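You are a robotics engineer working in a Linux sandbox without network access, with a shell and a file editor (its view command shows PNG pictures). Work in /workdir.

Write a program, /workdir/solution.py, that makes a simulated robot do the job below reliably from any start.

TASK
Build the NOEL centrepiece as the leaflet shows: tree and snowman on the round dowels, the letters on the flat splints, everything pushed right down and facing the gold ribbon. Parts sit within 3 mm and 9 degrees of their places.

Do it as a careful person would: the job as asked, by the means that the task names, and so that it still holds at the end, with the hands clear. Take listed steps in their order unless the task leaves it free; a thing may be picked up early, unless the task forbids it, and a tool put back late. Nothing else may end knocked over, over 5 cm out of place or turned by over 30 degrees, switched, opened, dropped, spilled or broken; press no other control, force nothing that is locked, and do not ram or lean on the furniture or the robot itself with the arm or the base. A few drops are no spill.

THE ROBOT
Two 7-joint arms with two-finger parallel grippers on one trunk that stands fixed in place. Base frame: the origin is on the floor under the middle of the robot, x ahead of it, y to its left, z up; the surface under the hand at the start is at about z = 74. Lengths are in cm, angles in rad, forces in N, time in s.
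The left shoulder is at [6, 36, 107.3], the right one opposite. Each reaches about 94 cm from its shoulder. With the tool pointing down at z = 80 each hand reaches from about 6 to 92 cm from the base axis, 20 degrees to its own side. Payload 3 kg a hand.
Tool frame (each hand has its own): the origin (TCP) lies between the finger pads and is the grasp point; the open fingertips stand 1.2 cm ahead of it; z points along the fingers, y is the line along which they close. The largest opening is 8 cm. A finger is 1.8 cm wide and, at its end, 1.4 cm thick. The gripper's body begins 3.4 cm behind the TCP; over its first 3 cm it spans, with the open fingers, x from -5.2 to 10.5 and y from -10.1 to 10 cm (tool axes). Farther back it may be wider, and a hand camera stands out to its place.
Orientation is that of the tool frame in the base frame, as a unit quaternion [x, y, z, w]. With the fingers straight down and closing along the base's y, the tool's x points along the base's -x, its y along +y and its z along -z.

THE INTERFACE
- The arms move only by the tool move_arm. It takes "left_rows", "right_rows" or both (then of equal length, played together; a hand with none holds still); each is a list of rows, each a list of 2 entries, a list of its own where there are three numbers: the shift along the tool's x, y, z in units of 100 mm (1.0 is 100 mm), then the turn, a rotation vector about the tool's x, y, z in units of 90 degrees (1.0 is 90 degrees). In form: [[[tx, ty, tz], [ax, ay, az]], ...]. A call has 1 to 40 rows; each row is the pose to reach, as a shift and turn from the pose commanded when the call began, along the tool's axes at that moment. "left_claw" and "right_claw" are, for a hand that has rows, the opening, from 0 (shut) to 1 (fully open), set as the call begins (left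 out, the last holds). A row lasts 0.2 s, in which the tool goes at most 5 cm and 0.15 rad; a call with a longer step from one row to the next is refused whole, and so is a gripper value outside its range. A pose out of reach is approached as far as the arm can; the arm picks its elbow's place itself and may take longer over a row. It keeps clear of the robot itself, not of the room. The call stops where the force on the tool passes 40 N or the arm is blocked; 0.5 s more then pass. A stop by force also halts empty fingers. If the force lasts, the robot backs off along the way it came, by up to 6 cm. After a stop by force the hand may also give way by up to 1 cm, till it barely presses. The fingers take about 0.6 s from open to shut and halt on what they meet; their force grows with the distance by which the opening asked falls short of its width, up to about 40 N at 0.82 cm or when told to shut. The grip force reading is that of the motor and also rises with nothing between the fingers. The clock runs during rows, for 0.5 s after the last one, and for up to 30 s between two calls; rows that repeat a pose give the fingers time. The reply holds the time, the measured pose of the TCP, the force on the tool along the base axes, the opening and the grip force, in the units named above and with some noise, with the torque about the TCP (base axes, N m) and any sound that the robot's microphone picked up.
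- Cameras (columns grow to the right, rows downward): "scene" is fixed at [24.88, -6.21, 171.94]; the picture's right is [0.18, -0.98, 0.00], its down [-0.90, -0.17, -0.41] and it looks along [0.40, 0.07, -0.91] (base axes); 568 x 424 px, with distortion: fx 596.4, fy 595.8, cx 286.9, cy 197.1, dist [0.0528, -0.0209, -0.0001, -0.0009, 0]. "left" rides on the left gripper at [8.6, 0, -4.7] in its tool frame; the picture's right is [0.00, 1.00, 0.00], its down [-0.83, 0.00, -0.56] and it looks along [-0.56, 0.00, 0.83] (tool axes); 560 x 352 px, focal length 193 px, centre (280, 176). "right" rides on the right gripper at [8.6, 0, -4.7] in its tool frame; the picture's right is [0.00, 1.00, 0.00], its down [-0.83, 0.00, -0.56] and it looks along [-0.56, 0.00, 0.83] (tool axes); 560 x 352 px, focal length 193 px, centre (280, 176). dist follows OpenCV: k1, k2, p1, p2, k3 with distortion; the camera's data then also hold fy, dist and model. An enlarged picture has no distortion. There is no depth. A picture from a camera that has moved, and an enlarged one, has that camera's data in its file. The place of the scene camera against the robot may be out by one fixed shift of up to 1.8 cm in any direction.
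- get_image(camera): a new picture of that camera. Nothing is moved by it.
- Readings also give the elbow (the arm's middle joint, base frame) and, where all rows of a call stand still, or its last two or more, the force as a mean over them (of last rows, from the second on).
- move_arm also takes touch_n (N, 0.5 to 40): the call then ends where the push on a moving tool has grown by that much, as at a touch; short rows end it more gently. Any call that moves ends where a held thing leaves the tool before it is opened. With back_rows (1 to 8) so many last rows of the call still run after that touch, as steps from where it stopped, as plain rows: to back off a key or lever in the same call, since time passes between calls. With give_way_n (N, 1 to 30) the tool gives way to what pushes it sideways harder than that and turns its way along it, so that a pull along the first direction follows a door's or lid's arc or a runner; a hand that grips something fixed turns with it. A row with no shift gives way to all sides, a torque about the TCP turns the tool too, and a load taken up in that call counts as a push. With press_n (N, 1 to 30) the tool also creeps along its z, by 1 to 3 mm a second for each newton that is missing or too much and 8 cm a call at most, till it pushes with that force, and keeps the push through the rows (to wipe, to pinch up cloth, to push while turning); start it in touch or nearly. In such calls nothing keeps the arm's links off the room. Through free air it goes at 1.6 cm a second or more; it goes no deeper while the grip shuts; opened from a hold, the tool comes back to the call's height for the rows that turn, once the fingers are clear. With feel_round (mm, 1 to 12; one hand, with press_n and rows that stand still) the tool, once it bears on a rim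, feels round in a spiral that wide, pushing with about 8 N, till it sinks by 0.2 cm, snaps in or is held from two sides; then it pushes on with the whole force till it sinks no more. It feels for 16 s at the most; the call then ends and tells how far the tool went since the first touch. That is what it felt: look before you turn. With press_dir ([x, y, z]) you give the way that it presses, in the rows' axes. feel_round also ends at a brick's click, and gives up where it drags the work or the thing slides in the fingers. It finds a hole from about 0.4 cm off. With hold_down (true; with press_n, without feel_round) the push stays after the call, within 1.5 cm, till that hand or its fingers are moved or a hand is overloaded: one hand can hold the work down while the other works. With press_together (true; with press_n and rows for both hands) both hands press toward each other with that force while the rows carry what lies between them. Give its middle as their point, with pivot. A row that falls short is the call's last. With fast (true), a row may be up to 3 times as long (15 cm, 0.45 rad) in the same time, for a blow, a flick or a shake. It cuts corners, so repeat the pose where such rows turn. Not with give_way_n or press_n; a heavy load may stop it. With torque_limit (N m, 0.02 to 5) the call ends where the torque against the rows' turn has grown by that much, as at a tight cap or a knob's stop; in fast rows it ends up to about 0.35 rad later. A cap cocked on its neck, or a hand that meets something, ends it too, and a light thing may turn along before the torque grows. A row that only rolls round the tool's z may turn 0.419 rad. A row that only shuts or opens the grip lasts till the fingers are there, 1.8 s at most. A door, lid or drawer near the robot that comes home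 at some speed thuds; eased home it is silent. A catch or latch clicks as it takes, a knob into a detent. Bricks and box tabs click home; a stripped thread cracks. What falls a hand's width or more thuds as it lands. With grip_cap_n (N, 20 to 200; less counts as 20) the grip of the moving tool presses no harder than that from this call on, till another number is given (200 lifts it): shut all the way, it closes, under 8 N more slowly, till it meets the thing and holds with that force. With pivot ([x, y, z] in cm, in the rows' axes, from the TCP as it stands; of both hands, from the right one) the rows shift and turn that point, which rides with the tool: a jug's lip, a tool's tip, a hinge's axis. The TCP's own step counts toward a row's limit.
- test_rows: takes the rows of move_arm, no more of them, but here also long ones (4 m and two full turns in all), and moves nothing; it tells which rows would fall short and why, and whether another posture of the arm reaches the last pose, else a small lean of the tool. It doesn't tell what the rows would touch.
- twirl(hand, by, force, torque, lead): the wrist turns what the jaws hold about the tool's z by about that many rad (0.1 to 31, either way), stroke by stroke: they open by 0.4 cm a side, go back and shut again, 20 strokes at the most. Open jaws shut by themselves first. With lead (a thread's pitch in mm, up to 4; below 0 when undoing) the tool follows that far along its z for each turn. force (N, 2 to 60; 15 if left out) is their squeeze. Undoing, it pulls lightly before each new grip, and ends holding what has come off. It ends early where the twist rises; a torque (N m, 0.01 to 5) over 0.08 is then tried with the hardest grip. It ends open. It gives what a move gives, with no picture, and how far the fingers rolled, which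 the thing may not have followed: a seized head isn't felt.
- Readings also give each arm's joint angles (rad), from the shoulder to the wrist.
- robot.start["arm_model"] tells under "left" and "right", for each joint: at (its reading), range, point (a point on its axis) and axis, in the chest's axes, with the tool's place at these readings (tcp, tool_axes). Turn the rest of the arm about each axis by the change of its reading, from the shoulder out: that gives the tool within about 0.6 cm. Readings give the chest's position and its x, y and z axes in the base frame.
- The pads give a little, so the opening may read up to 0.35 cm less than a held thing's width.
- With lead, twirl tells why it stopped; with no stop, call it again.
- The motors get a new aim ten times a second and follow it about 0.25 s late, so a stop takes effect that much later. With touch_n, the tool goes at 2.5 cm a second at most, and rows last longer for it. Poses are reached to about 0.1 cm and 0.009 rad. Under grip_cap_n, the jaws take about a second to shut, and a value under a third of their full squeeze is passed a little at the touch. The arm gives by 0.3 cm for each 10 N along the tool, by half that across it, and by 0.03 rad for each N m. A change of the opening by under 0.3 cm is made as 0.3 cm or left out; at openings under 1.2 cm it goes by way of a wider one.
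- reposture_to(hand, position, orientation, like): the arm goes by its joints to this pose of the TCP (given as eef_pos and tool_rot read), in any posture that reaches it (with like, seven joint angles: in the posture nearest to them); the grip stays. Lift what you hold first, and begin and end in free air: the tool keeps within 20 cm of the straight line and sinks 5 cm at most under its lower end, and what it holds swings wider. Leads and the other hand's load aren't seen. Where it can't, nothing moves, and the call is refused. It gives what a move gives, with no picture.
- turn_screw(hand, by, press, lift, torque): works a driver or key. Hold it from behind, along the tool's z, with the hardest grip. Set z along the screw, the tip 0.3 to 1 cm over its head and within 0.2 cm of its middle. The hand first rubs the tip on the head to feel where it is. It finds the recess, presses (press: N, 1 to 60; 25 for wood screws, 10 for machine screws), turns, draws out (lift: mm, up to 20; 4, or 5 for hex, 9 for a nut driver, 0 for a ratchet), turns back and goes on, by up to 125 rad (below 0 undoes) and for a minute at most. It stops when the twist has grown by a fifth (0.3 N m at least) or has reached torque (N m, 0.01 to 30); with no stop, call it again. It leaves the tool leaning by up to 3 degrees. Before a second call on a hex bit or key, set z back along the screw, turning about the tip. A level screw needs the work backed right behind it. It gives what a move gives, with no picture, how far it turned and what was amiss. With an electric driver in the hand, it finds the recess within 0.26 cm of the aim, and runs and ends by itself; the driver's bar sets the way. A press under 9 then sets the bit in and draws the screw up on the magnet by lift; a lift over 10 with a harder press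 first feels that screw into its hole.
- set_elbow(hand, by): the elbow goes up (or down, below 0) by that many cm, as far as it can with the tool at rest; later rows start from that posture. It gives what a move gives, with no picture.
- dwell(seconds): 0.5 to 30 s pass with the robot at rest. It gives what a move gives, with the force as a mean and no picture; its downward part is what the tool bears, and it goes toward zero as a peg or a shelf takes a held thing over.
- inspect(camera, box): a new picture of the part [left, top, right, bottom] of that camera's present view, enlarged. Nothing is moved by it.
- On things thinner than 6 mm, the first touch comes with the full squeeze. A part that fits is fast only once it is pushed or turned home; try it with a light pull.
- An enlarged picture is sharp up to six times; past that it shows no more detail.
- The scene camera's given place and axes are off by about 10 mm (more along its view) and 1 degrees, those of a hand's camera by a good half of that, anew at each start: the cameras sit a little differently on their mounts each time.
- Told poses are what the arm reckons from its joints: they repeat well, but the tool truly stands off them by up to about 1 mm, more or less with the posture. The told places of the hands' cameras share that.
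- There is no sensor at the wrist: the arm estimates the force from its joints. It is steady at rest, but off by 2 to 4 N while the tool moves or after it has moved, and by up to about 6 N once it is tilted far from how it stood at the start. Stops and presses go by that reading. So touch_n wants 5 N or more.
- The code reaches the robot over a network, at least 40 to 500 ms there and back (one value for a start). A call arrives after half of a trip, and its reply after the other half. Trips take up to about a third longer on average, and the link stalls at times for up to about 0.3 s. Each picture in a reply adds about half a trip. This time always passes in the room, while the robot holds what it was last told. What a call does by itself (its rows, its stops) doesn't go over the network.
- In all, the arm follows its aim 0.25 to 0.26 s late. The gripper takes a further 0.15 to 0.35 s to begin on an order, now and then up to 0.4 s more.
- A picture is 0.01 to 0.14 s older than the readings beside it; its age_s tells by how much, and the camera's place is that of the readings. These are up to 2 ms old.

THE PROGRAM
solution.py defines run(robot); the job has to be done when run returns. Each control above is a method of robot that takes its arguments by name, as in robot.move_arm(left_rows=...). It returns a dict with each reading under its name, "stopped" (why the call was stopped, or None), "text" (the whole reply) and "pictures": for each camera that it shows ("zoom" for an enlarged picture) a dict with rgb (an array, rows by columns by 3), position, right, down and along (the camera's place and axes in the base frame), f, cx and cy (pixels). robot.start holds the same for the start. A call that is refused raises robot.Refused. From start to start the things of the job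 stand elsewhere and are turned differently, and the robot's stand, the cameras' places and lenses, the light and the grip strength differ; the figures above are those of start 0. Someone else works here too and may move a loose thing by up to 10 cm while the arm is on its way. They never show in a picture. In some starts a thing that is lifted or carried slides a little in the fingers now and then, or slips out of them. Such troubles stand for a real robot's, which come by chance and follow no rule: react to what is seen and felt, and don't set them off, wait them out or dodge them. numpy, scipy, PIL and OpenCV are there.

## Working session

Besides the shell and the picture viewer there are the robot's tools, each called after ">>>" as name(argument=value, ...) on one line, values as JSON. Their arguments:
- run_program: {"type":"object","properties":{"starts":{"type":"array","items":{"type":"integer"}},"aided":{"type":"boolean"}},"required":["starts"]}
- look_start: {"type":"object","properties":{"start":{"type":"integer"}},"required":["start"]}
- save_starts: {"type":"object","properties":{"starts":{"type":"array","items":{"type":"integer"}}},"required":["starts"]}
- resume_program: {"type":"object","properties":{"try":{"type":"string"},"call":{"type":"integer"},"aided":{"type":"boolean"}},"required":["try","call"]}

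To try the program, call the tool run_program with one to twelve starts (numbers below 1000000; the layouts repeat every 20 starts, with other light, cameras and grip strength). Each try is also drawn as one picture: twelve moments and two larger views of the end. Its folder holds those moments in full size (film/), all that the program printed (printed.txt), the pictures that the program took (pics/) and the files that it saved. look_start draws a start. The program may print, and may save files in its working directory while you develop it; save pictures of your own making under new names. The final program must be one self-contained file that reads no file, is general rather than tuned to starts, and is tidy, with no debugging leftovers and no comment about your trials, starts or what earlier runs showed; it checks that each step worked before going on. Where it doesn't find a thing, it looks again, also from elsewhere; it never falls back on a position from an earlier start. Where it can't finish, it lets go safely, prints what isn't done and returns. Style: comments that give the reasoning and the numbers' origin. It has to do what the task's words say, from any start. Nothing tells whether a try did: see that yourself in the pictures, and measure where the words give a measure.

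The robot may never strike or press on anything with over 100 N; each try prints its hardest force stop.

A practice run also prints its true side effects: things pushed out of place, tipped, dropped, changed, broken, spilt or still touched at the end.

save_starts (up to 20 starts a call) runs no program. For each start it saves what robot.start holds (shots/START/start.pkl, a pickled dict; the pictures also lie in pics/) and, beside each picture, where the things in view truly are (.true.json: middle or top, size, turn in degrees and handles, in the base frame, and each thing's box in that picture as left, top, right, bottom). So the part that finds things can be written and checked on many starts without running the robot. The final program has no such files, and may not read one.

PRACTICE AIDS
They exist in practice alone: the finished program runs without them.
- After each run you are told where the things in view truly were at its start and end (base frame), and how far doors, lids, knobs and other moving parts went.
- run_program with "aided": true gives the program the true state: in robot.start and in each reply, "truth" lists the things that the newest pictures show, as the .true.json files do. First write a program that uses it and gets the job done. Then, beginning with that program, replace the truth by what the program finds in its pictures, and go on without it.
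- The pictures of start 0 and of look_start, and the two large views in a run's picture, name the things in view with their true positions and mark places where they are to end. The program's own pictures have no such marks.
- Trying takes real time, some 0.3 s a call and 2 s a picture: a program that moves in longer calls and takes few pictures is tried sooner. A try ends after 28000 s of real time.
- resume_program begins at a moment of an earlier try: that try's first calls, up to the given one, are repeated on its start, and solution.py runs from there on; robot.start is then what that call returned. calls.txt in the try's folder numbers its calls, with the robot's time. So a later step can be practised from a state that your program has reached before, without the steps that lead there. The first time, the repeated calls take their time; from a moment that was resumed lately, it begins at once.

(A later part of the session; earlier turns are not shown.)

```bash
cd /workdir/dev; cat src/g_job.py
```

```text
# ---------------------------------------------------------------- the job

BERTH = 1.5  # what the hand and its load keep from all things on their way
HOVER = 6.0  # from here the camera shows a part with its neighbours
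TOUCH_FORCE = 8.0  # twice the error of the force reading
# Hand poses for calibration, over the plinth: x, y to the arm's side, z, yaw to that side, pitch.
# Turns about all axes tell the camera's place on the hand from the plinth's place.
CALIBRATION = ((-8, 9, 17, 0, 0), (0, 5, 17, 1.2, 0), (3, 0, 16, 0, 0.3), (-1, -9, 16, -0.2, 0),
               (-7, 0, 16, 0, -0.35), (0, -5, 17, -1.3, 0), (2, 0, 17, -2.9, 0))
# Where to aim again after a miss, along and across the pads. Along them the camera has to judge
# distance, and errs twice as much. A slot takes its splint from 0.9 mm off, or 2 mm lengthwise.
NUDGES = ((0, 0), (0.1, 0.06), (-0.1, -0.06), (0.1, -0.06), (-0.1, 0.06), (0, 0), (0.2, 0), (-0.2, 0))
MOST_STEPS = 14  # for one part


def viewpoint(target, yaw, back, height, lean=(0, 0, 0)):
    """The tool pose that has the camera so far back from and over a target."""
    tool = tool_pose((0, 0, 0), yaw, lean)
    return shifted(tool, target + turn(EZ * yaw) @ (-back, 0, height) - apply(tool, MOUNT[:3, 3]))


def around(points, margin):
    """The points, each moved out by a margin along every axis."""
    return (np.reshape(points, (-1, 1, 3)) + margin * np.vstack([np.eye(3), -np.eye(3)])).reshape(-1, 3)


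class Job:
    def __init__(self, robot):
        self.arms = []
        self.arms += [Arm(robot, name, self.arms) for name in ("left", "right")]
        self.bench, self.active = None, self.arms[0]

    # ------------------------------------------------------------ getting about

    def route(self, arm, start, goal, load, relief):
        """Up, across as low as is clear, and down."""
        points = hand_points(arm.width, load.grip.width if load else FULL_OPENING)
        if load:
            points = np.vstack([points, apply(load.pose, load.part.shape.skin)])
        path = [start, *arm.between(start, [goal], 1.0, 0.08)]
        height = BERTH + max(p[2, 3] + relief.rise(apply(p, points), BERTH) for p in path)
        return [at_height(p, max(p[2, 3], height)) for p in (start, goal)]

    def over(self, arm, goal):
        """The way from here to a goal, or to as near over it as is clear."""
        return self.route(arm, arm.aim, goal, arm.load, self.bench.relief())

    def park(self, arm):
        """Puts a hand high and out to its side, where the other arm never needs the room. A load stays over the board."""
        home = tool_pose((54, 26 * arm.side, 106) if arm.load else (38, 54 * arm.side, 122))
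        if gap(arm.aim, home)[0] > 2:
            way = self.over(arm, home) if self.bench else (at_height(arm.aim, 108), home)
            arm.attempt(*way if arm.reaches(*way) else [at_height(arm.aim, 112)])
        if arm.twist() > 0.45 or gap(arm.aim, home)[0] > 2:
            arm.untwist(home)
        if gap(arm.aim, home)[0] > 2:
            raise Mishap(f"the {arm.name} arm can't get out of the way")

    def travel(self, arm, goal, **options):
        """Goes the way over to a goal, from a fresh posture if the present one would meet a joint's stop."""
        if not arm.reaches(*self.over(arm, goal)):
            self.park(arm)
            if not arm.reaches(*self.over(arm, goal)):
                raise Mishap("it is out of reach")
        arm.move(*self.over(arm, goal), **options)

    def call(self, arm):
        """Makes room for an arm."""
        self.active = arm
        for other in self.arms:
            if other is not arm or arm.twist() > 0.75 and not arm.load:
                self.park(other)

    # ------------------------------------------------------------ looking

    def find_plinth(self):
        for x, y in ((36, 24), (46, 20), (30, 30)):
            for arm in self.arms:
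                arm.move(at_height(arm.aim, 112), tool_pose((x, y * arm.side, 112)))
            plinth = guess_plinth([arm.picture() for arm in self.arms])
            if plinth is not None:
                yield plinth

    def calibrate(self, arm, plinth):
        """Finds the camera's mount and white from the plinth's holes. Returns the plinth's pose, or None."""
        self.call(arm)
        views, pixels = [], []
        for x, y, z, yaw, pitch in CALIBRATION:
            goal = tool_pose(plinth[:3, 3] + (x, y * arm.side, z), yaw * arm.side, EY * pitch)
            if arm.reaches(goal):
                arm.move(goal)
                views.append(arm.picture(around(apply(plinth, PLINTH.corners * (1, 1, 0)), 0.5)))
        # The plinth's outline looks the same from both ends; its holes don't.
        flips = [(p, [match_holes(view, p) for view in views]) for p in (plinth, plinth @ pose(axes=turn(EZ * np.pi)))]
        plinth, matches = max(flips, key=lambda flip: sum(score for _, score in flip[1]))
        pixels = [holes for holes, _ in matches]
        if np.isfinite(pixels).sum() < 2 * 20:
            return None
        mount, plinth, miss = calibrate(views, pixels, plinth)
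        if miss > 0.08:
            return None
        arm.mount, arm.gains = mount, white_gains(views, plinth)
        return plinth

    def nearest_arm(self, point):
        return min(self.arms, key=lambda arm: np.linalg.norm(arm.shoulder - point))

    def look_round(self, arm, target, back=14, height=30, turned=0.0, points=None):
        """Views of a place from four sides: wide ones, or enlarged to some points."""
        self.call(arm)
        views, outward = [], unit(np.cross(EZ, target - arm.shoulder))
        for yaw in (-3.0, -1.55, 0, 1.4):
            # A lean moves the wrist 7 cm from or to the shoulder, and the lens is wide enough for it.
            for lean in (0, 0.35, -0.35):
                goal = viewpoint(target, (yaw + turned) * arm.side, back, height, outward * lean)
                way = self.over(arm, goal) if self.bench else [at_height(arm.aim, goal[2, 3]), goal]
                if arm.reaches(*way):
                    arm.move(*way)
                    views.append(arm.panorama() if points is None else arm.picture(points))
                    break
        return views

    def prepare(self):
        """Calibrates both cameras on the plinth, and finds everything else with them."""
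        for guess in self.find_plinth():
            views, plinths = [], []
            for arm in self.arms:
                plinths.append(self.calibrate(arm, guess))
                if plinths[-1] is None:
                    break
                views += self.look_round(arm, apply(plinths[-1], (4, 0, BOARD_TOP)) + EY * 23 * arm.side)
            else:
                self.bench = Bench(pose(np.mean(plinths, 0)[:3, 3], plinths[0][:3, :3]))
                self.bench.find(views)
                return
        raise Mishap("the plinth was not found")

    def find_missing(self):
        """Looks for what is missing: where it was last, then all over, from new sides each time.
        Returns whether all is found."""
        bench = self.bench
        sides = [apply(bench.frame, (4, y, BOARD_TOP)) for y in (23, -23, 0)]
        for (turned, back, height), side in itertools.product(((0, 14, 28), (0.5, 10, 22), (-0.5, 16, 34)), (None, *sides)):
            missing = [thing for thing in bench.things if thing.pose is None]
            last = [np.r_[thing.last_place[:2], sides[0][2]] for thing in missing if thing.last_place is not None]
            for target in last[:1] if side is None else [side] * bool(missing):
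                bench.find(self.look_round(self.nearest_arm(target), target, back, height, turned))
        return all(thing.pose is not None for thing in bench.things)

    def circle(self, arm, part):
        """Close views of a part from four sides, low enough to show a ball's beads."""
        return self.look_round(arm, part.place(), 11, 13, points=around(apply(part.pose, part.shape.corners), 1.0))

    def study(self, part):
        """Looks at a loose part closely, and searches anew if it isn't as it seemed from afar."""
        bench, place = self.bench, part.place()
        arm = self.nearest_arm(place)
        views = self.circle(arm, part)
        if len(views) < 2:
            return
        placed, score = bench.refined(part, part.pose, views)
        if score > 1.4 * bench.SURE:
            part.pose = bench.settled(part, placed)
            return
        views = self.look_round(arm, place, 9, 18)
        part.lose()
        bench.find(views)
        if part.pose is None:
            part.mirages.append(place)
            raise Mishap("it is not where it seemed to be")

    def views_of(self, arm, points, tool):
        """Close views of points from both sides of a tool pose, and from more nearly above. The arm
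        keeps its posture, so its small errors are the same in these views as in the work that follows."""
        views = []
        for x, y in ((0, 4), (-6, 0), (0, -4)):
            way = self.over(arm, shifted(tool, (tool[:3, :2] @ (x, y)) * (1, 1, 0)))
            if arm.reaches(*way):
                arm.move(*way)
                views.append(arm.picture(points))
        return views

    def in_hand(self, arm, rises=(0,)):
        """The pose of the held part in the tool frame. It may have ridden up by one of the rises,
        or else have sunk by its weight, or have slid or turned between the pads."""
        part, grip, last = arm.load
        if not arm.holds():
            raise Mishap("it is not in the hand")
        view = arm.picture(around(apply(arm.measured @ last, part.shape.corners), 1.0))
        # The pads give by 1 mm for each 10 N. A rigid part gets the same leeway in its width as
        # foam does, or the blur of its edges would pass for a change of distance.
        squash = min((arm.width + 0.01 * arm.squeeze) / grip.width, 1) if part.foam else 1
        pads = pose(EZ * PAD_MIDDLE)
        turns = [EY * 0, EY * 0.2, EY * -0.2] + [EZ * 0.25, EZ * -0.25] * (part.shape.paint == "white")
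        guesses = [shifted(view.tool @ last, EZ * rise) for rise in (*rises, -0.5, -1)]
        if part.shape is not SPLINT:  # that is so thin that it looks the same anywhere along the line of sight
            guesses += [view.tool @ pads @ pose((x, 0, z), turn(turned)) @ inverse(pads) @ last
                        for turned, x, z in itertools.product(turns, (0, 0.6, -0.6), (0, 0.6, -0.6, 1.2, -1.2))]
        held, best, full = last, 0, None
        for count, guess in enumerate(guesses, 1):
            placed, score, seen = self.bench.fit(
                part, guess, [view], spread=(0.15, 0.08, 0.12, 0.02, 0.06, 0.05), axes=view.tool[:3, :3],
                pivot=apply(inverse(last), EZ * PAD_MIDDLE), squash=(squash, 0.04), slack=1e-3)
            full = full or seen
            if full < 2.5 * part.shape.radius:  # its neighbours hide it
                break
            # A pose that hides the part behind the fingers has few edges to get wrong.
            merit = score * min(1.2 * seen / full, 1) - 0.06 * (count > len(rises))
            if merit > best + 0.01:
                held, best = inverse(view.tool) @ placed, merit
            if count >= len(rises) and best > (0.88 if part.shape.paint in ("red", "wood") else 0.72):
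                break
        else:
            if best < 0.3:
                raise Mishap("it can't be made out in the hand")
        distance, angle = gap(held, last)
        if distance > 0.3 or angle > 0.1:
            arm.load = Load(part, grip, held)
        # The squash draws a slot that is off the middle of the grip towards it.
        return pose(held[:3, 3] * (1, squash, 1), held[:3, :3])

    def sight(self, arm, part, hover):
        """Where a part's hole opens, or its peg ends, as this hand sees it."""
        bench, peg = self.bench, part.peg
        mouth = apply(bench.frame, part.seat + EZ * part.depth)
        views = self.views_of(arm, around(mouth, 2.5 if peg else 1.5), hover)
        if peg:
            placed, score, seen = bench.fit(peg, peg.pose, views, spread=(0.3, 0.3, 0.1, 0.03, 0.03, 0.05),
                                            pivot=EZ * peg.height, slack=0.02)
            if seen > 1 and score < 0.3:
                peg.lose()
                peg.done = False
                raise Mishap(f"{peg.name} is not in its place")
            peg.pose = placed
            return apply(placed, EZ * peg.height)
        seen = [hole_near(view, mouth) for view in views]
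        return np.mean([point for point in seen if point is not None] or [mouth], 0)

    def examine(self, part):
        """Looks at a part on its seat from the front. It is done if it sits as it should."""
        bench, guess = self.bench, part.pose
        for arm, yaw in itertools.product(sorted(self.arms, key=lambda arm: arm is not self.active), (0, 0.6, -0.6)):
            self.call(arm)
            views = self.views_of(arm, around(apply(guess, part.shape.corners), 1.0), viewpoint(part.place(), yaw, 11, 13))
            if len(views) > 1:
                break
        fits = [bench.fit(part, shifted(guess, EZ * z), views, spread=(0.25, 0.25, 0.3, 0.05, 0.05, 0.15), slack=0.02)
                for z in np.arange(0, part.slide + 1.1, 0.5)]
        placed, score, _ = max(fits, key=lambda entry: entry[1])
        part.done, found = False, score > 1.2 * bench.SURE
        if found:
            part.pose = placed
            part.pose = bench.refined(part, placed, views + (self.circle(arm, part) if part.ball else []))[0]
        else:
            part.lose()
        if not found or not bench.threaded(part):
            raise Mishap("it is not on its seat")
        faults = bench.faults(part)
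        part.done = not faults
        if faults:
            print(f"{part.name}: it is " + " and ".join(faults))

    # ------------------------------------------------------------ handling

    def feasible(self, plans, limit=np.inf):
        """The best of the plans that its arm can follow all the way."""
        tried = []
        for plan in plans:
            arm, part = plan.arm, plan.part
            grasp, release = plan.start @ plan.grip.tool, shifted(plan.goal @ plan.grip.tool, EZ * plan.rise)
            if plan.cost > limit or len(tried) == 15:
                break
            if any(other is arm and gap(grasp, a)[1] + gap(release, b)[1] < 0.2 for other, a, b in tried):
                continue
            tried.append((arm, grasp, release))
            self.call(arm)
            load, hover = Load(part, plan.grip, inverse(plan.grip.tool)), shifted(release, EZ * (part.depth + 4 - plan.rise))
            if arm.reaches(*self.over(arm, shifted(grasp, EZ * HOVER)), grasp,
                           *self.route(arm, grasp, hover, load, self.bench.relief(part)), release):
                return plan
        return None

    def detour(self, planner, limit):
        """A plan that stands a part elsewhere, from where it can be seated."""
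        part = planner.part
< truncated lines 286-371 >
...load.pose
            # Foam yields at 2 to 3 N. Where it holds the fingers off their aim with more, they hunt later on: ask for less.
            held_off = arm.width > shut + 0.05 and arm.squeeze > 3.4 and grip.width - shut > 0.4
            if not tries_left or steady and not held_off and arm.holds() and abs((held @ grip.tool)[0, 3]) < 0.5:
                return
            if held_off:
                shut = min(shut + 0.15 * (grip.width - grip.shut), grip.width - 0.22)
            arm.claw(plan.opening)
            part.pose, arm.load = shifted(stood, (arm.measured @ held - stood)[:3, 3] * (1, 1, 0)), None

    def pick(self, plan):
        arm = plan.arm
        self.approach(plan)
        if not plan.part.fallen() and plan.part.pose[2, 3] < self.bench.frame[2, 3] - 1:
            plan.part.origin = plan.part.pose
        self.take(plan)
        arm.move(shifted(arm.aim, EZ * 3), step=0.5, touch_n=2 * TOUCH_FORCE)
        arm.move(*self.over(arm, arm.aim))
        self.in_hand(arm)

    def present(self, giver):
        """Holds a part out for the other hand. Returns that hand's plan and where it has to grasp."""
        part, grip, _ = giver.load
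        planner, back, refused = Planner(self.bench, self.arms, part), pose(EZ * -STAND_OFF), set()
        for _ in range(5):  # it may slide on the way, and the robot has its own idea of how near its hands may come
            self.park(giver)
            held = self.in_hand(giver)
            meetings = [(tool, plan) for _, tool, plan in planner.meetings(giver, grip, held) if id(plan.grip) not in refused]
            for tool, plan in meetings[:90:3]:
                grasp = tool @ held @ plan.grip.tool
                if plan.arm.reaches(grasp @ back, grasp) and giver.reaches(*self.over(giver, tool), tool @ back):
                    break
            else:
                break
            giver.move(*self.over(giver, tool))
            seen = self.in_hand(giver)
            if not plan.arm.reaches(grasp @ back, grasp):
                refused.add(id(plan.grip))
            elif gap(seen, held)[0] < 0.25:
                return plan, giver.measured @ seen @ plan.grip.tool
        raise Mishap("the hands can't meet")

    def hand_over(self, giver):
        """Passes the held part to the other hand, in a grip that has it upright. Returns that hand's plan."""
        plan, grasp = self.present(giver)
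        taker, part = plan.arm, plan.part
        # The full squeeze would pull foam out of the other hand, and a slight one would lose it. As far as both
        # close the same way, it is narrow from the giver's squash, and springs back more slowly than it falls.
        shut = min(plan.grip.shut or np.inf, plan.grip.width - 0.5) if part.foam else 0
        squash = 1 - (giver.width - 0.1) / giver.load.grip.width
        try:
            taker.move(grasp @ pose(EZ * -STAND_OFF), grasp @ pose(EZ * -4), opening=plan.opening)
            taker.move(grasp, step=0.5, touch_n=TOUCH_FORCE)
            taker.close(shut * (1 - squash * (giver.measured[:3, 1] @ grasp[:3, 1]) ** 2), plan.grip.width)
            if not taker.holds():
                raise Mishap("the other hand missed it")
        except Mishap:
            taker.claw(plan.opening)
            self.withdraw(taker)
            raise
        giver.claw(giver.load.grip.width + 2 * LET_GO)
        giver.load, taker.load = None, Load(part, plan.grip, inverse(plan.grip.tool))
        self.withdraw(giver)
        if part.foam and not plan.grip.shut:
            taker.close(0, plan.grip.width)
        self.call(taker)
        self.park(taker)
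        self.in_hand(taker)
        return plan

    def withdraw(self, arm):
        """Takes an empty hand back along its fingers, and out of the way."""
        arm.attempt(arm.aim @ pose(EZ * -3), step=0.8)
        arm.attempt(arm.aim @ pose(EZ * (3 - STAND_OFF)))
        self.park(arm)

    def let_go(self, arm, placed):
        part, grip, _ = arm.load
        arm.claw(grip.width + 2 * LET_GO)
        part.pose, arm.load = placed, None
        arm.move(shifted(arm.aim, EZ * 3), step=0.8)

    def line_up(self, arm, entry):
        """Brings the held part just over an entry. Returns the aim for the tool, in the part's frame.
        The arm stops up to 1 mm off its aim, but by much the same all the way down: that is allowed for."""
        allowance = np.zeros(3)
        for height in (1.2, 0.65, 0.3):
            held = self.in_hand(arm) if height > 0.5 else held
            target = shifted(entry, EZ * height)
            arm.move(shifted(target, allowance) @ inverse(held), step=1.5, touch_n=TOUCH_FORCE)
            allowance += (target - arm.measured @ held)[:3, 3] * (1, 1, 0)
        return inverse(entry) @ shifted(entry, allowance) @ inverse(held)

    def sink(self, arm, goal, tool, way):
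        """Pushes the held part down its last way to a pose. Returns whether it went on rather than
        stood on a rim: then it rides up in the fingers before the arm feels it, so the picture decides."""
        arm.attempt(at_height(goal @ tool, arm.aim[2, 3]), goal @ tool, step=0.12, touch_n=1.25 * TOUCH_FORCE)
        placed = arm.measured @ self.in_hand(arm, (0, way / 2, way))
        x, y, z = (placed - goal)[:3, 3]
        return z < way - 0.17 and tilt_of(placed) < 0.2 and (np.hypot(x, y) < 0.3 or not arm.load.part.peg)

    def insert(self, plan):
        arm, part, grip, seat = plan.arm, plan.part, plan.grip, plan.goal
        planner = Planner(self.bench, [arm], part)
        for _ in NUDGES:
            hover = shifted(seat @ inverse(arm.load.pose), EZ * (part.depth + 4))
            along, across = NUDGES[part.aims % len(NUDGES)]
            nudge = along * np.cross(EZ, hover[:3, 1]) + across * hover[:3, 1]
            entry = pose(self.sight(arm, part, hover) + nudge * (1, 1, 0), seat[:3, :3])
            self.travel(arm, hover)
            tool = self.line_up(arm, entry)
            # A loose dowel is drawn upright by what goes onto it; a splint stays as it was seen.
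            end = seat if part.peg and part.peg.shape is DOWEL else at_height(entry, seat[2, 3])
            rise = planner.release(arm, end @ tool, grip, part.slide)[1]
            if rise > part.slide + 0.3:
                raise Mishap("it has slid too far in the fingers")
            part.aims += 1
            if self.sink(arm, shifted(entry, -EZ * 0.55), tool, 0.55):
                # Squashed foam has a narrow hole, and would jam on the peg and ride up in a light grip.
                if grip.shut and arm.width < grip.width - 0.45:
                    arm.claw(grip.width - 0.3)
                # Where the hand has room, go 1 mm past the seat: the arm's give makes that 3 N.
                last = shifted(end, EZ * (min(rise, part.slide) or -0.1))
                arm.attempt(last @ tool, step=0.25, touch_n=1.5 * TOUCH_FORCE)
                # What is not well in its hole would topple. What pinches its peg drops on as it springs back.
                if part.depth > HOLE_DEPTH or self.sink(arm, last, tool, part.depth if part.peg else 0.8):
                    return self.let_go(arm, end)
            arm.move(at_height(arm.aim, hover[2, 3]), step=1.0)
            self.in_hand(arm)
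        raise Mishap("it won't go on")

    def adjust(self, plan):
        """Turns a part that is on its peg and pushes it down, in a grip too loose to narrow its hole."""
        arm, part, grip = plan.arm, plan.part, plan.grip
        self.approach(plan)
        arm.close(grip.width - 0.35 if part.foam else 0, grip.width)
        arm.load = Load(part, grip, inverse(arm.measured) @ part.pose)
        goal = shifted(plan.goal, EZ * (plan.rise or -0.1) + (part.pose - plan.goal)[:3, 3] * (1, 1, 0)) @ inverse(arm.load.pose)
        # Turned on what lies under it, it would take that along.
        lifted = shifted(arm.aim, EZ * 0.15)
        arm.attempt(lifted, at_height(goal, lifted[2, 3]), goal, step=0.25, touch_n=1.5 * TOUCH_FORCE)
        self.let_go(arm, plan.goal)

    def put_right(self, part):
        """Adjusts a part, without lifting off what may sit on it. If there is no way,
        it stays where it is good enough; else it may have been misjudged."""
        height = (part.pose - self.bench.seat(part))[2, 3]
        plan = self.feasible(plan for plan in Planner(self.bench, self.arms, part).to_seat(part.pose) if plan.rise < height + 0.4)
        if not plan or part.steps > MOST_STEPS / 2:
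            part.most_turn = MOST_TURN
        if not self.bench.faults(part):
            part.done = True
        elif plan:
            self.adjust(plan)
        else:
            part.lose()

    def set_down(self, plan):
        arm, goal = plan.arm, shifted(plan.goal, EZ * plan.rise)
        for _ in ("across", "down"):
            self.travel(arm, goal @ inverse(arm.load.pose))
        tool = goal @ inverse(self.in_hand(arm))
        arm.move(at_height(tool, arm.aim[2, 3]), shifted(tool, EZ * 0.8), step=1.5, touch_n=TOUCH_FORCE)
        arm.attempt(tool, step=0.15, touch_n=TOUCH_FORCE)
        self.let_go(arm, plan.goal)
        plan.part.moved = True

    def drag(self, part):
        """Slides or rolls a part into the open. Returns whether there was a way. Foam clings to the ground
        as much as to the fingers, so unless it rolls it has to be pushed; the rest goes under the fingertips."""
        planner, pushed = Planner(self.bench, self.arms, part), part.foam and not part.ball
        for arm, tool, shift in itertools.islice(planner.pushes() if pushed else planner.drags(), 0, 100, 5):
            self.call(arm)
            way = self.over(arm, shifted(tool, EZ * HOVER))
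            if arm.reaches(*way, tool, shifted(tool, shift)):
                arm.move(*way, opening=0)
                views = [arm.picture(around(apply(part.pose, part.shape.corners), 1.5))]
                seen = inverse(part.pose) @ tool
                if not self.bench.refit(part, views):
                    raise Mishap("it has moved")
                tool = pose((part.pose @ seen)[:3, 3], tool[:3, :3])
                arm.move(at_height(tool, arm.aim[2, 3]), shifted(tool, EZ * 0.6), step=1.0, touch_n=TOUCH_FORCE)
                if pushed:
                    arm.attempt(tool, shifted(tool, shift), step=0.2, touch_n=TOUCH_FORCE)
                else:
                    arm.attempt(shifted(tool, EZ * -0.3), step=0.06, touch_n=TOUCH_FORCE)
                    arm.attempt(arm.aim, arm.aim, shifted(arm.aim, shift), step=0.2, press_n=TOUCH_FORCE)
                part.lose()
                part.moved = False
                arm.move(shifted(arm.aim, EZ * 3), step=0.5)
                return True
        return False

    def put_away(self, arm):
        """Puts the held part back where it stood, or stands it on a free spot, or else lays it there."""
        part, grip, held = arm.load
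        planner = Planner(self.bench, [arm], part)
        spots = planner.free_spots()
        goals = [(0, part.origin, 0)] if part.origin is not None else []
        goals += [(0.5, goal, 0) for spot in spots for goal in planner.stood_on(spot) if part.stances]
        goals += [(9, part.shape.set_on(spot, axes), 1.5) for spot in spots for axes in turns_about_z(DOWN @ held[:3, :3], 8)]
        releases = [(cost, goal, *planner.release(arm, goal @ inverse(held), grip, fall)) for cost, goal, fall in goals]
        self.call(arm)
        for plan in by_cost(Plan(cost + more, arm, part, grip, 0, None, goal, rise) for cost, goal, more, rise in releases):
            tool = shifted(plan.goal, EZ * plan.rise) @ inverse(held)
            if arm.reaches(*self.over(arm, tool), tool):
                return self.set_down(plan)
        raise Mishap("there is no place to put it")

    @staticmethod
    def give_up_load(arm):
        arm.load.part.last_place = arm.measured[:3, 3]
        arm.claw(arm.load.grip.width + 2 * LET_GO)
        arm.load = None

    def recover(self):
        """After a mishap: lifts the hands clear and frees them."""
        for arm in self.arms:
            for again in (False, True):
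                if arm.load and not arm.holds():
                    self.give_up_load(arm)
                with contextlib.suppress(Mishap):
                    arm.attempt(*self.over(arm, arm.aim))
                    if again and (arm.load or arm.twist() > 0.45):
                        self.park(arm)
                    if arm.load:
                        self.put_away(arm)
            if arm.load:
                self.give_up_load(arm)

    # ------------------------------------------------------------ the whole

    def step(self, part):
        """Does the next thing for a part, as it stands now. The next step checks that."""
        bench = self.bench
        if not bench.threaded(part) and (part.ball or part.steps > 1):
            self.study(part)
        if bench.threaded(part):
            self.examine(part)
        if part.done:
            return
        if bench.threaded(part):
            return self.put_right(part)
        plan = self.next_step(part)
        if not plan and part.fallen() and self.drag(part):
            return
        plan = plan or self.clearing(part, np.inf)  # more than one neighbour may have to go
        if not plan:
            raise Mishap("there is no room for a grip")
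        self.pick(plan)
        if plan.goal is plan.start:
            plan = self.hand_over(plan.arm)
            if part.foam:  # a squash that suits a hand-over is too deep for its hole
                return self.put_away(plan.arm)
        if gap(plan.goal, bench.seat(plan.part))[0] < 0.01:
            self.insert(plan)
        else:
            self.set_down(plan)

    def build(self):
        """Works on the first part that isn't done, until all are. Returns whether they are."""
        while part := next((part for part in self.bench.parts if not part.done), None):
            part.steps += 1
            try:
                if part.steps > MOST_STEPS or not self.find_missing():
                    return False
                self.step(part)
            except Mishap as mishap:
                print(f"{part.name}: {mishap}")
                self.recover()
        return True

    def work(self):
        try:
            self.prepare()
            built = self.build()
            # Later work may have disturbed what was done before: go over all that shows once more.
            for part in self.bench.parts:
                if built and part.peg:
                    part.done, part.most_turn, part.steps = False, MOST_TURN, 0
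                    built = self.build()
            for arm in self.arms:
                self.park(arm)
        except Mishap as mishap:
            print(f"Stopped: {mishap}")
        undone = [part.name for part in self.bench.parts if not part.done] if self.bench else ["all"]
        print("Not done: " + ", ".join(undone) if undone else "The centrepiece is built.")


def run(robot):
    Job(robot).work()
```

```bash
cd /workdir/dev; sed -n 280,375p src/g_job.py; cat hook_log.py; cat hook_drop.py; cat drop.txt; cat resume.txt
```

```text
                return plan
        return None

    def detour(self, planner, limit):
        """A plan that stands a part elsewhere, from where it can be seated."""
        part = planner.part
        grasps = planner.grasps(part.pose, part.grips + (part.spares if part.fallen() else []))
        for spot in planner.free_spots():
            firsts = filter(None, (planner.plans(grasps, [goal]) for goal in planner.stood_on(spot)))
            legs = [(first, planner.to_seat(first[0].goal)) for first in firsts]
            for first, second in sorted(filter(all, legs), key=lambda leg: leg[0][0].cost + 2 * leg[1][0].cost)[:3]:
                plan = first[0].cost < limit and self.feasible(second, limit) and self.feasible(first, limit)
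                if plan:
                    return plan
        return None

    def clearing(self, part, limit):
        """A plan that takes the neighbour away that hinders the fingers most."""
        options = []
        for other in self.bench.loose_near(part, 12):
            planner = Planner(self.bench, self.arms, part, other)
            cost = next((plan.cost for plan in itertools.chain(planner.to_seat(part.pose), planner.relays())), np.inf)
            if cost <= limit:
                options.append((cost, np.linalg.norm(other.place() - part.place()), other))
        for _, distance, other in sorted(options, key=lambda option: option[:2]):
            mover = Planner(self.bench, self.arms, other)
            goals = [goal for spot in mover.free_spots(8) if np.linalg.norm(spot - part.place()) > max(distance + 3, 10)
                     for goal in mover.stood_on(spot)]
            plan = self.feasible(mover.plans(mover.grasps(other.pose, other.grips), goals), limit)
            if plan:
                return plan
        return None

    def shifting(self, planner):
        """A plan that lays a part in the open, where more grips have room. It lies as it does now,
        but for a ball: that can only be seated by its sides, so these are brought level."""
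        part = planner.part
        spots, stances = [s for s in planner.free_spots() if np.linalg.norm(s - part.place()) > 5], [part.pose[:3, :3]]
        if part.ball:
            spots, stances = spots[:1], [turn(swing(down, -EZ)) for down in spiral(60) if abs(down[1]) < 0.4 and down[0] > -0.6]
        goals = [part.shape.set_on(spot, axes) for spot in spots for stance in stances for axes in turns_about_z(stance, 8)]
        return self.feasible(planner.plans(planner.grasps(part.pose, part.grips + part.spares)[:40], goals, 1.0))

    def next_step(self, part):
        """The plan that seats a part. Where that is tight or out of reach, one that makes it much easier, or None."""
        planner = Planner(self.bench, self.arms, part)
        # A ball has to stand before it is sure which way up it is, and it won't come off without its dowel.
        plan = None if part.ball and part.fallen() else self.feasible(planner.to_seat(part.pose))
        if not plan or plan.cost > 3.2 and not part.moved:
            limit = plan.cost - 1.2 if plan else 100
            plan = (self.feasible(planner.relays(), limit) or part.stances and self.detour(planner, limit)
                    or self.clearing(part, limit) or plan or (None if part.moved else self.shifting(planner)))
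        return plan

    def approach(self, plan):
        """Brings the open fingers round a part."""
        arm, part, grip, bench = plan.arm, plan.part, plan.grip, self.bench
        part.pose = plan.start
        self.call(arm)
        self.travel(arm, shifted(part.pose @ grip.tool, EZ * HOVER), opening=plan.opening)
        # Someone may have moved things meanwhile: look before going down, and again before closing.
        wide, views = arm.picture(), [arm.picture(around(apply(part.pose, part.shape.corners), 1.5))]
        if not all([*(bench.refit(other, [wide], False) for other in bench.loose_near(part, 14)), bench.refit(part, views)]):
            raise Mishap("something has been moved")
        grasp = part.pose @ grip.tool
        # From so near, things are known twice as well as when the grip was chosen.
        if Planner(bench, [arm], part).has_room(grasp, grip, plan.opening, Relief([(part.shape, part.pose)], 0), 0.5):
            arm.move(at_height(grasp, arm.aim[2, 3]), shifted(grasp, EZ * 4))
            if not arm.attempt(grasp, step=0.5, touch_n=TOUCH_FORCE) or arm.measured[2, 3] < grasp[2, 3] + 0.2:
                return
        part.forgo(grip)
        raise Mishap("the fingers have no room")

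    def take(self, plan):
        """Closes on a part, anew until the grip is steady and central: a ball may dodge the pads."""
        arm, part, grip = plan.arm, plan.part, plan.grip
        shut = grip.shut
        for tries_left in reversed(range(5 if shut else 1)):
            if not self.bench.refit(part, [arm.picture(around(apply(part.pose, part.shape.corners), 0.8))]):
                raise Mishap("it has moved")
            shift = (part.pose @ grip.tool - arm.measured)[:3, 3] * (1, 1, 0)
            if np.linalg.norm(shift) > 0.08:
                arm.move(shifted(arm.aim, shift), step=0.3)
            # A lying stick is lower than a picture is exact: its grips stop short of it.
            if not part.stances and np.linalg.norm(apply(grip.tool, EZ * PAD_MIDDLE)[:2]) > 0.5:
                arm.attempt(arm.aim @ pose(EZ * 0.8), step=0.04, touch_n=TOUCH_FORCE)
            stood, steady = part.pose, arm.close(shut, grip.width)
            # The jaws centre the part and square it to the pads.
            slid = (inverse(arm.measured) @ stood @ grip.tool)[:3, 3] * (1, 0, 1)
            arm.load = Load(part, grip, pose(slid) @ inverse(grip.tool))
            part.lose()
            held = self.in_hand(arm) if arm.holds() or not tries_left else arm.load.pose
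            # Foam yields at 2 to 3 N. Where it holds the fingers off their aim with more, they hunt later on: ask for less.
            held_off = arm.width > shut + 0.05 and arm.squeeze > 3.4 and grip.width - shut > 0.4
            if not tries_left or steady and not held_off and arm.holds() and abs((held @ grip.tool)[0, 3]) < 0.5:
                return
# ---- dev hook: logging
import pickle, time, os, traceback
np.set_printoptions(precision=2,suppress=True,linewidth=200)
LOG=open('log.txt','w'); ST=dict(t=0,calls=0,n=0,truth=[]); FITS=[]; RT={}
def log(*a): print('%4d %5.0f'%(ST['calls'],ST['t']),*a,file=LOG,flush=True)
class Spy:
    def __init__(s,r): s.r=r; s.start=r.start; s.Refused=r.Refused
    def __getattr__(s,k):
        f=getattr(s.r,k)
        def g(**kw):
            ST['calls']+=1
            t0=time.time(); r=f(**kw); e=RT.setdefault(k,[0,0]); e[0]+=1; e[1]+=time.time()-t0
            ST['t']=r.get('time_s',ST['t'])
            if r.get('truth'): ST['truth']=r['truth']
            if k=='move_arm':
                n='left' if 'left_rows' in kw else 'right'
                tail=[l for l in r['text'].split('\n') if 'heard' in l or 'sound' in l]
                if r['stopped'] or tail: log('   STOP',(r['stopped'] or '').split(';')[0][11:],tail,r[n+'_eef_pos'],r[n+'_contact_force'])
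            if k=='test_rows' and 'short' in r['text']: log('   test',r['text'][:5],r['text'].split('(',1)[-1][:110])
            return r
        return g
def draw(shape,placed,view,others=(),warp=np.eye(4)):
    img=np.ascontiguousarray(np.uint8(np.clip(view.rgb,0,255)))
    index,crease,points,pixels,normals=outline(shape,warp@placed,view,[*others,*in_the_way(view,shape)])
    if len(index)<2: return img
    off,sure=find_edges(view,pixels,normals,shape.paints[index],crease,0.08*np.median(view.scale(points)))
    for p,s in zip(pixels,sure):
        cv2.circle(img,tuple(int(round(x)) for x in p*16),24,(0,255,255) if s>0.5 else (255,0,255),-1,cv2.LINE_AA,4)
    return img
_bfit=Bench.fit
def bfit(self,thing,guess,views,**o):
    r=_bfit(self,thing,guess,views,**o); del FITS[:-150]; FITS.append((thing,guess,views,o,r,self.solids(thing,self.leaflet)[1:])); return r
Bench.fit=bfit
def dump(tag,thing):
    F=[f for f in FITS if f[0] is thing]
    if not F: return ''
    thing,guess,views,o,(X,sc,seen),others=max(F,key=lambda f:f[4][1]); ST['n']+=1
    name='%03d_%s_%s'%(ST['n'],tag,thing.name[4:].replace("'s ",'_').replace(' ','_'))
    os.makedirs('ov',exist_ok=True)
    if views: cv2.imwrite('ov/'+name+'.jpg',np.hstack([draw(thing.shape,X,v,others,squashed(v,o.get('squash',(1,))[0])) for v in views[:2]])[...,::-1])
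    pickle.dump(dict(guess=guess,X=X,o=o,thing=thing.name,others=[(t.name,t.pose) for t in JOB[0].bench.things if t.pose is not None and t is not thing],frame=JOB[0].bench.frame,
        views=[dict(tool=v.tool,camera=v.camera,f=v.f,middle=v.middle,jpg=cv2.imencode('.png',np.uint8(np.clip(v.rgb,0,255)))[1],opening=v.opening,gains=v.gains,load=v.load and (v.load.part.name,v.load.pose)) for v in views]),open('ov/'+name+'.pkl','wb'))
    d=apply(X,thing.shape.middle)-apply(guess,thing.shape.middle)
    return '[%d] sc %.2f seen %.0f d %s r %s n%d'%(ST['n'],sc,seen,d,np.degrees(rotvec_of(X@inverse(guess))).round(1),len(F))
def wrapm(cls,name,after=None,before=None):
    f=getattr(cls,name)
    def g(self,*a,**k):
        if before: before(self,*a,**k)
        try: r=f(self,*a,**k)
        except Mishap as e:
            if after: after(self,'MISHAP',*a,**k)
            log('  MISHAP',name,e); raise
        if after: after(self,r,*a,**k)
        return r
    setattr(cls,name,g)
def pl(s,r,poses,**o):
    if r and 'short' in r: log('   play',r,'miss %.2f %.3f'%gap(poses[-1],s.measured),'trim',s.trim[:3,3])
wrapm(Arm,'play',pl)
def clear(*a,**k): FITS.clear()
def say(p):
    g=p.grip.tool; y,l=yaw_and_lean(p.goal@g); y0,l0=yaw_and_lean(p.start@g)
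    return f"{p.part.name} {p.arm.name} cost {p.cost:.2f} w {p.grip.width:.1f} open {p.opening:.1f} at {(g[:3,3]+.3*g[:3,2]).round(1)} from {p.part.place().round(1)} yaw {np.degrees(y0):.0f} to {p.goal[:3,3].round(1)} yaw {np.degrees(y):.0f} lean {np.degrees(l[:2]).round()} rise {p.rise:.2f}"
def ih(s,r,arm,*a):
    if not isinstance(r,str): LAST['held']=r
    rel='' if isinstance(r,str) else 'rel %s %s'%(((r@arm.load.grip.tool)@pose(EZ*.3))[:3,3]-EZ*.3,np.degrees(rotvec_of(r@arm.load.grip.tool)).round(1))
    log('   hand w',arm.width,'N',arm.squeeze,rel,dump('hand',arm.load.part).split(' d ')[0],'n',len(FITS),'z %.2f'%arm.measured[2,3],'F',arm.force)
wrapm(Job,'in_hand',ih,clear)
wrapm(Job,'sight',lambda s,r,arm,part,h: log('   sight',r if isinstance(r,str) else r-apply(s.bench.frame,part.seat+EZ*part.depth),dump('peg',part.peg) if part.peg else ''),clear)
wrapm(Job,'examine',lambda s,r,part: log('  examine',part.name,'' if part.pose is None else (apply(inverse(s.bench.frame),part.place())-part.seat-part.shape.middle,'yaw %.1f tilt %.1f'%(np.degrees(yaw_of(part.pose)),np.degrees(tilt_of(part.pose)))),dump('exam',part).split(' d ')[0]),clear)
wrapm(Job,'pick',None,lambda s,p: log('PICK',say(p),'q',p.arm.joints))
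LAST={}
wrapm(Job,'sink',lambda s,r,arm,e,t,w: log('   sink',w,r,'' if isinstance(r,str) else 'foot %s'%((arm.measured@LAST['held']-e)[:3,3])))
wrapm(Job,'adjust',None,lambda s,p: log('ADJUST',say(p)))
wrapm(Job,'let_go',None,lambda s,arm,pl: log('   let go w',arm.width,arm.squeeze,'F',arm.force,'foot',(arm.measured@LAST.get('held',np.eye(4))-pl)[:3,3]))
wrapm(Arm,'close',lambda s,r,o,w: log('   close %.2f'%o,r,s.width,s.squeeze))
wrapm(Arm,'untwist',lambda s,r,g: log('   untwist',s.name,s.joints))
wrapm(Job,'next_step',lambda s,r,p: time.process_time()-LAST['c']>8 and log('   planned in %.0f'%(time.process_time()-LAST['c'])),lambda s,p: LAST.update(c=time.process_time()))
wrapm(Job,'pick'); wrapm(Job,'insert'); wrapm(Job,'set_down')
wrapm(Job,'calibrate',lambda s,r,arm,p: log('calib',arm.name,r if r is None or isinstance(r,str) else r[:3,3]))
wrapm(Job,'put_away',None,lambda s,a: log('PUT AWAY'))
def rf(s,r,thing,views,close=True):
    if close or not r: log('   refit',thing.name,r,dump('refit',thing))
wrapm(Bench,'refit',rf,clear)
def fnd(s,r,views):
    log('find: missing',[t.name for t in s.things if t.pose is None],'found',[(t.name,t.place().round(1).tolist(),round(np.degrees(tilt_of(t.pose)))) for t in ST['miss'] if t.pose is not None] if len(ST['miss'])<6 else '','cpu %.0f'%(time.process_time()-ST['c']))
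    if len(ST['miss'])<6 or any(t.pose is None for t in s.things):
        ST['n']+=1; os.makedirs('ov',exist_ok=True)
        pickle.dump(dict(missing=[t.name for t in ST['miss']],poses=[t.pose for t in s.things],done=[p.done for p in s.parts],frame=s.frame,views=[dict(tool=v.tool,camera=v.camera,f=v.f,middle=v.middle,jpg=cv2.imencode('.jpg',np.uint8(np.clip(v.rgb,0,255)),[1,97])[1],opening=v.opening,gains=v.gains,load=None) for v in views]),open('ov/%03d_find.pkl'%ST['n'],'wb'))
    FITS.clear()
def fnd0(s,views): ST['miss']=[t for t in s.things if t.pose is None]; ST['c']=time.process_time()
wrapm(Bench,'find',fnd,fnd0)
def checkpoint(s,part):
    if part.steps>1: return
    pickle.dump(dict(frame=s.bench.frame,poses=[t.pose for t in s.bench.things],done=[p.done for p in s.bench.parts],arms=[(a.mount,a.gains,a.trim,a.aim) for a in s.arms],call=ST['calls']),open('state_%02d.pkl'%s.bench.parts.index(part),'wb'))
    log('== BUILD',s.bench.parts.index(part),part.name)
wrapm(Job,'step',None,checkpoint)
wrapm(Job,'study',lambda s,r,part: log('  study',part.name,'' if part.pose is None else (part.place().round(1),'up',part.pose[:3,2],'yaw %.0f'%np.degrees(yaw_of(part.pose))),dump('study',part)),clear)
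def pres(s,r,g):
    if not isinstance(r,str): log('PRESENT',say(r[0]._replace(start=r[0].goal)),'giver z',g.measured[:3,2],'taker z',r[1][:3,2],'q',g.joints)
wrapm(Job,'present',pres); wrapm(Job,'hand_over'); wrapm(Job,'withdraw',None,lambda s,a: log('   withdraw',a.name,[(b.width,b.squeeze,b.force) for b in s.arms]))
wrapm(Job,'drag',lambda s,r,p: log('   dragged to',s.active.measured[:3,3],'F',s.active.force),lambda s,p: log('DRAG',p.name,p.place()))
JOB=[]
def run(robot):
    job=Job(Spy(robot)); JOB.append(job); t0=time.time()
    if robot.start['time_s']>1:
        words=open('/workdir/dev/resume.txt').read().split(); S=pickle.load(open(words[0],'rb'))
        ST['calls']=S['call']
        def prepare():
            job.bench=Bench(S['frame'])
            for t,p in zip(job.bench.things,S['poses']): t.pose=p
            for t,d in zip(job.bench.parts,S['done']): t.done=d
            for a,v in zip(job.arms,S['arms']): a.mount,a.gains,a.trim,a.aim=v; a.read(robot.start)
            if words[1:]:
                p=job.bench.parts[int(words[1])]; p.pose=None; p.last_place=np.array(words[2:5],float); p.steps=1
                for a in job.arms: a.aim=a.measured
                globals().get('DROPPED',set()).add(int(words[1]))
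        job.prepare=prepare
    job.work()
    import resource; log('END cpu %.0f real %.0f MB %d'%(time.process_time(),time.time()-t0,resource.getrusage(0).ru_maxrss//1024),{k:(v[0],round(v[1])) for k,v in RT.items()})
# ---- dev hook: lets go of parts on their way, once each, to practise the recovery
DROPPED=set(); START=int(os.getcwd().split('start')[-1]); RNG=np.random.default_rng(START)
LINES={int(l.split(':')[0]):l.split(':')[1] for l in open('/workdir/dev/drop.txt') if ':' in l}
DROP=[int(k) for k in LINES[START].split() if k[0]!='+']; ALSO=[int(k) for k in LINES[START].split() if k[0]=='+']
_insert=Job.insert
def insert(self,plan):
    k=self.bench.parts.index(plan.part); arm=plan.arm
    if k in DROP and k not in DROPPED:
        DROPPED.add(k)
        way=self.over(arm,shifted(plan.goal@inverse(arm.load.pose),EZ*(plan.part.depth+4)))
        path=arm.between(arm.aim,way,2.0); n=max(int(len(path)*RNG.uniform(.2,.8)),1)
        arm.move(*path[:n])
        arm.play(path[n:n+3] or path[-1:],**{arm.name+'_claw':1.0}); arm.wait(); arm.wait()
        log('DROPPED at',arm.measured[:3,3])
        raise Mishap('test drop')
    return _insert(self,plan)
Job.insert=insert
def build(self):
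    b=self.bench; failed=[]
    for k,part in enumerate(b.parts):
        if k not in DROP+ALSO or part.peg and any(f is part.peg or f.peg is part.peg for f in failed): continue
        t0=ST['t']
        while not part.done:
            part.steps+=1
            try:
                if part.steps>10 or not self.find_missing():
                    failed.append(part); print('GAVE UP',part.name); log('GAVE UP',part.name)
                    b.things=[t for t in b.things if t.pose is not None]
                    break
                self.step(part)
            except Mishap as e: print(part.name,e); self.recover()
        if k in DROP: print('>>',part.name,part.done,'steps',part.steps,'time %.0f'%(ST['t']-t0))
    return False
Job.build=build
65: +0 +1 +2 +3 +4 +5 +6 +7 +8 +9 +10 +11 +12 +13 14 15 16 17
66: +0 +1 +2 +3 +4 +5 +6 +7 +8 +9 +10 +11 +12 +13 14 15 16 17
67: +0 +1 +2 +3 +4 +5 +6 +7 +8 +9 +10 +11 +12 +13 14 15 16 17
68: +0 +1 +2 +3 +4 +5 +6 +7 +8 9 +10 +11 +12 +13 +14 15 16 17
69: +0 2 3 4 5 6
70: +0 +1 +2 +3 +4 +5 +6 7 8 9 10
71: 0 1 +2 +3 +4 +5 +6 7 8 11 12
72: +0 +1 +2 3 +4 +5 6 +7 8 9 +10 +11 +12 13
/workdir/runs/044_start23/state_10.pkl 10 56.6 11.5 84
```

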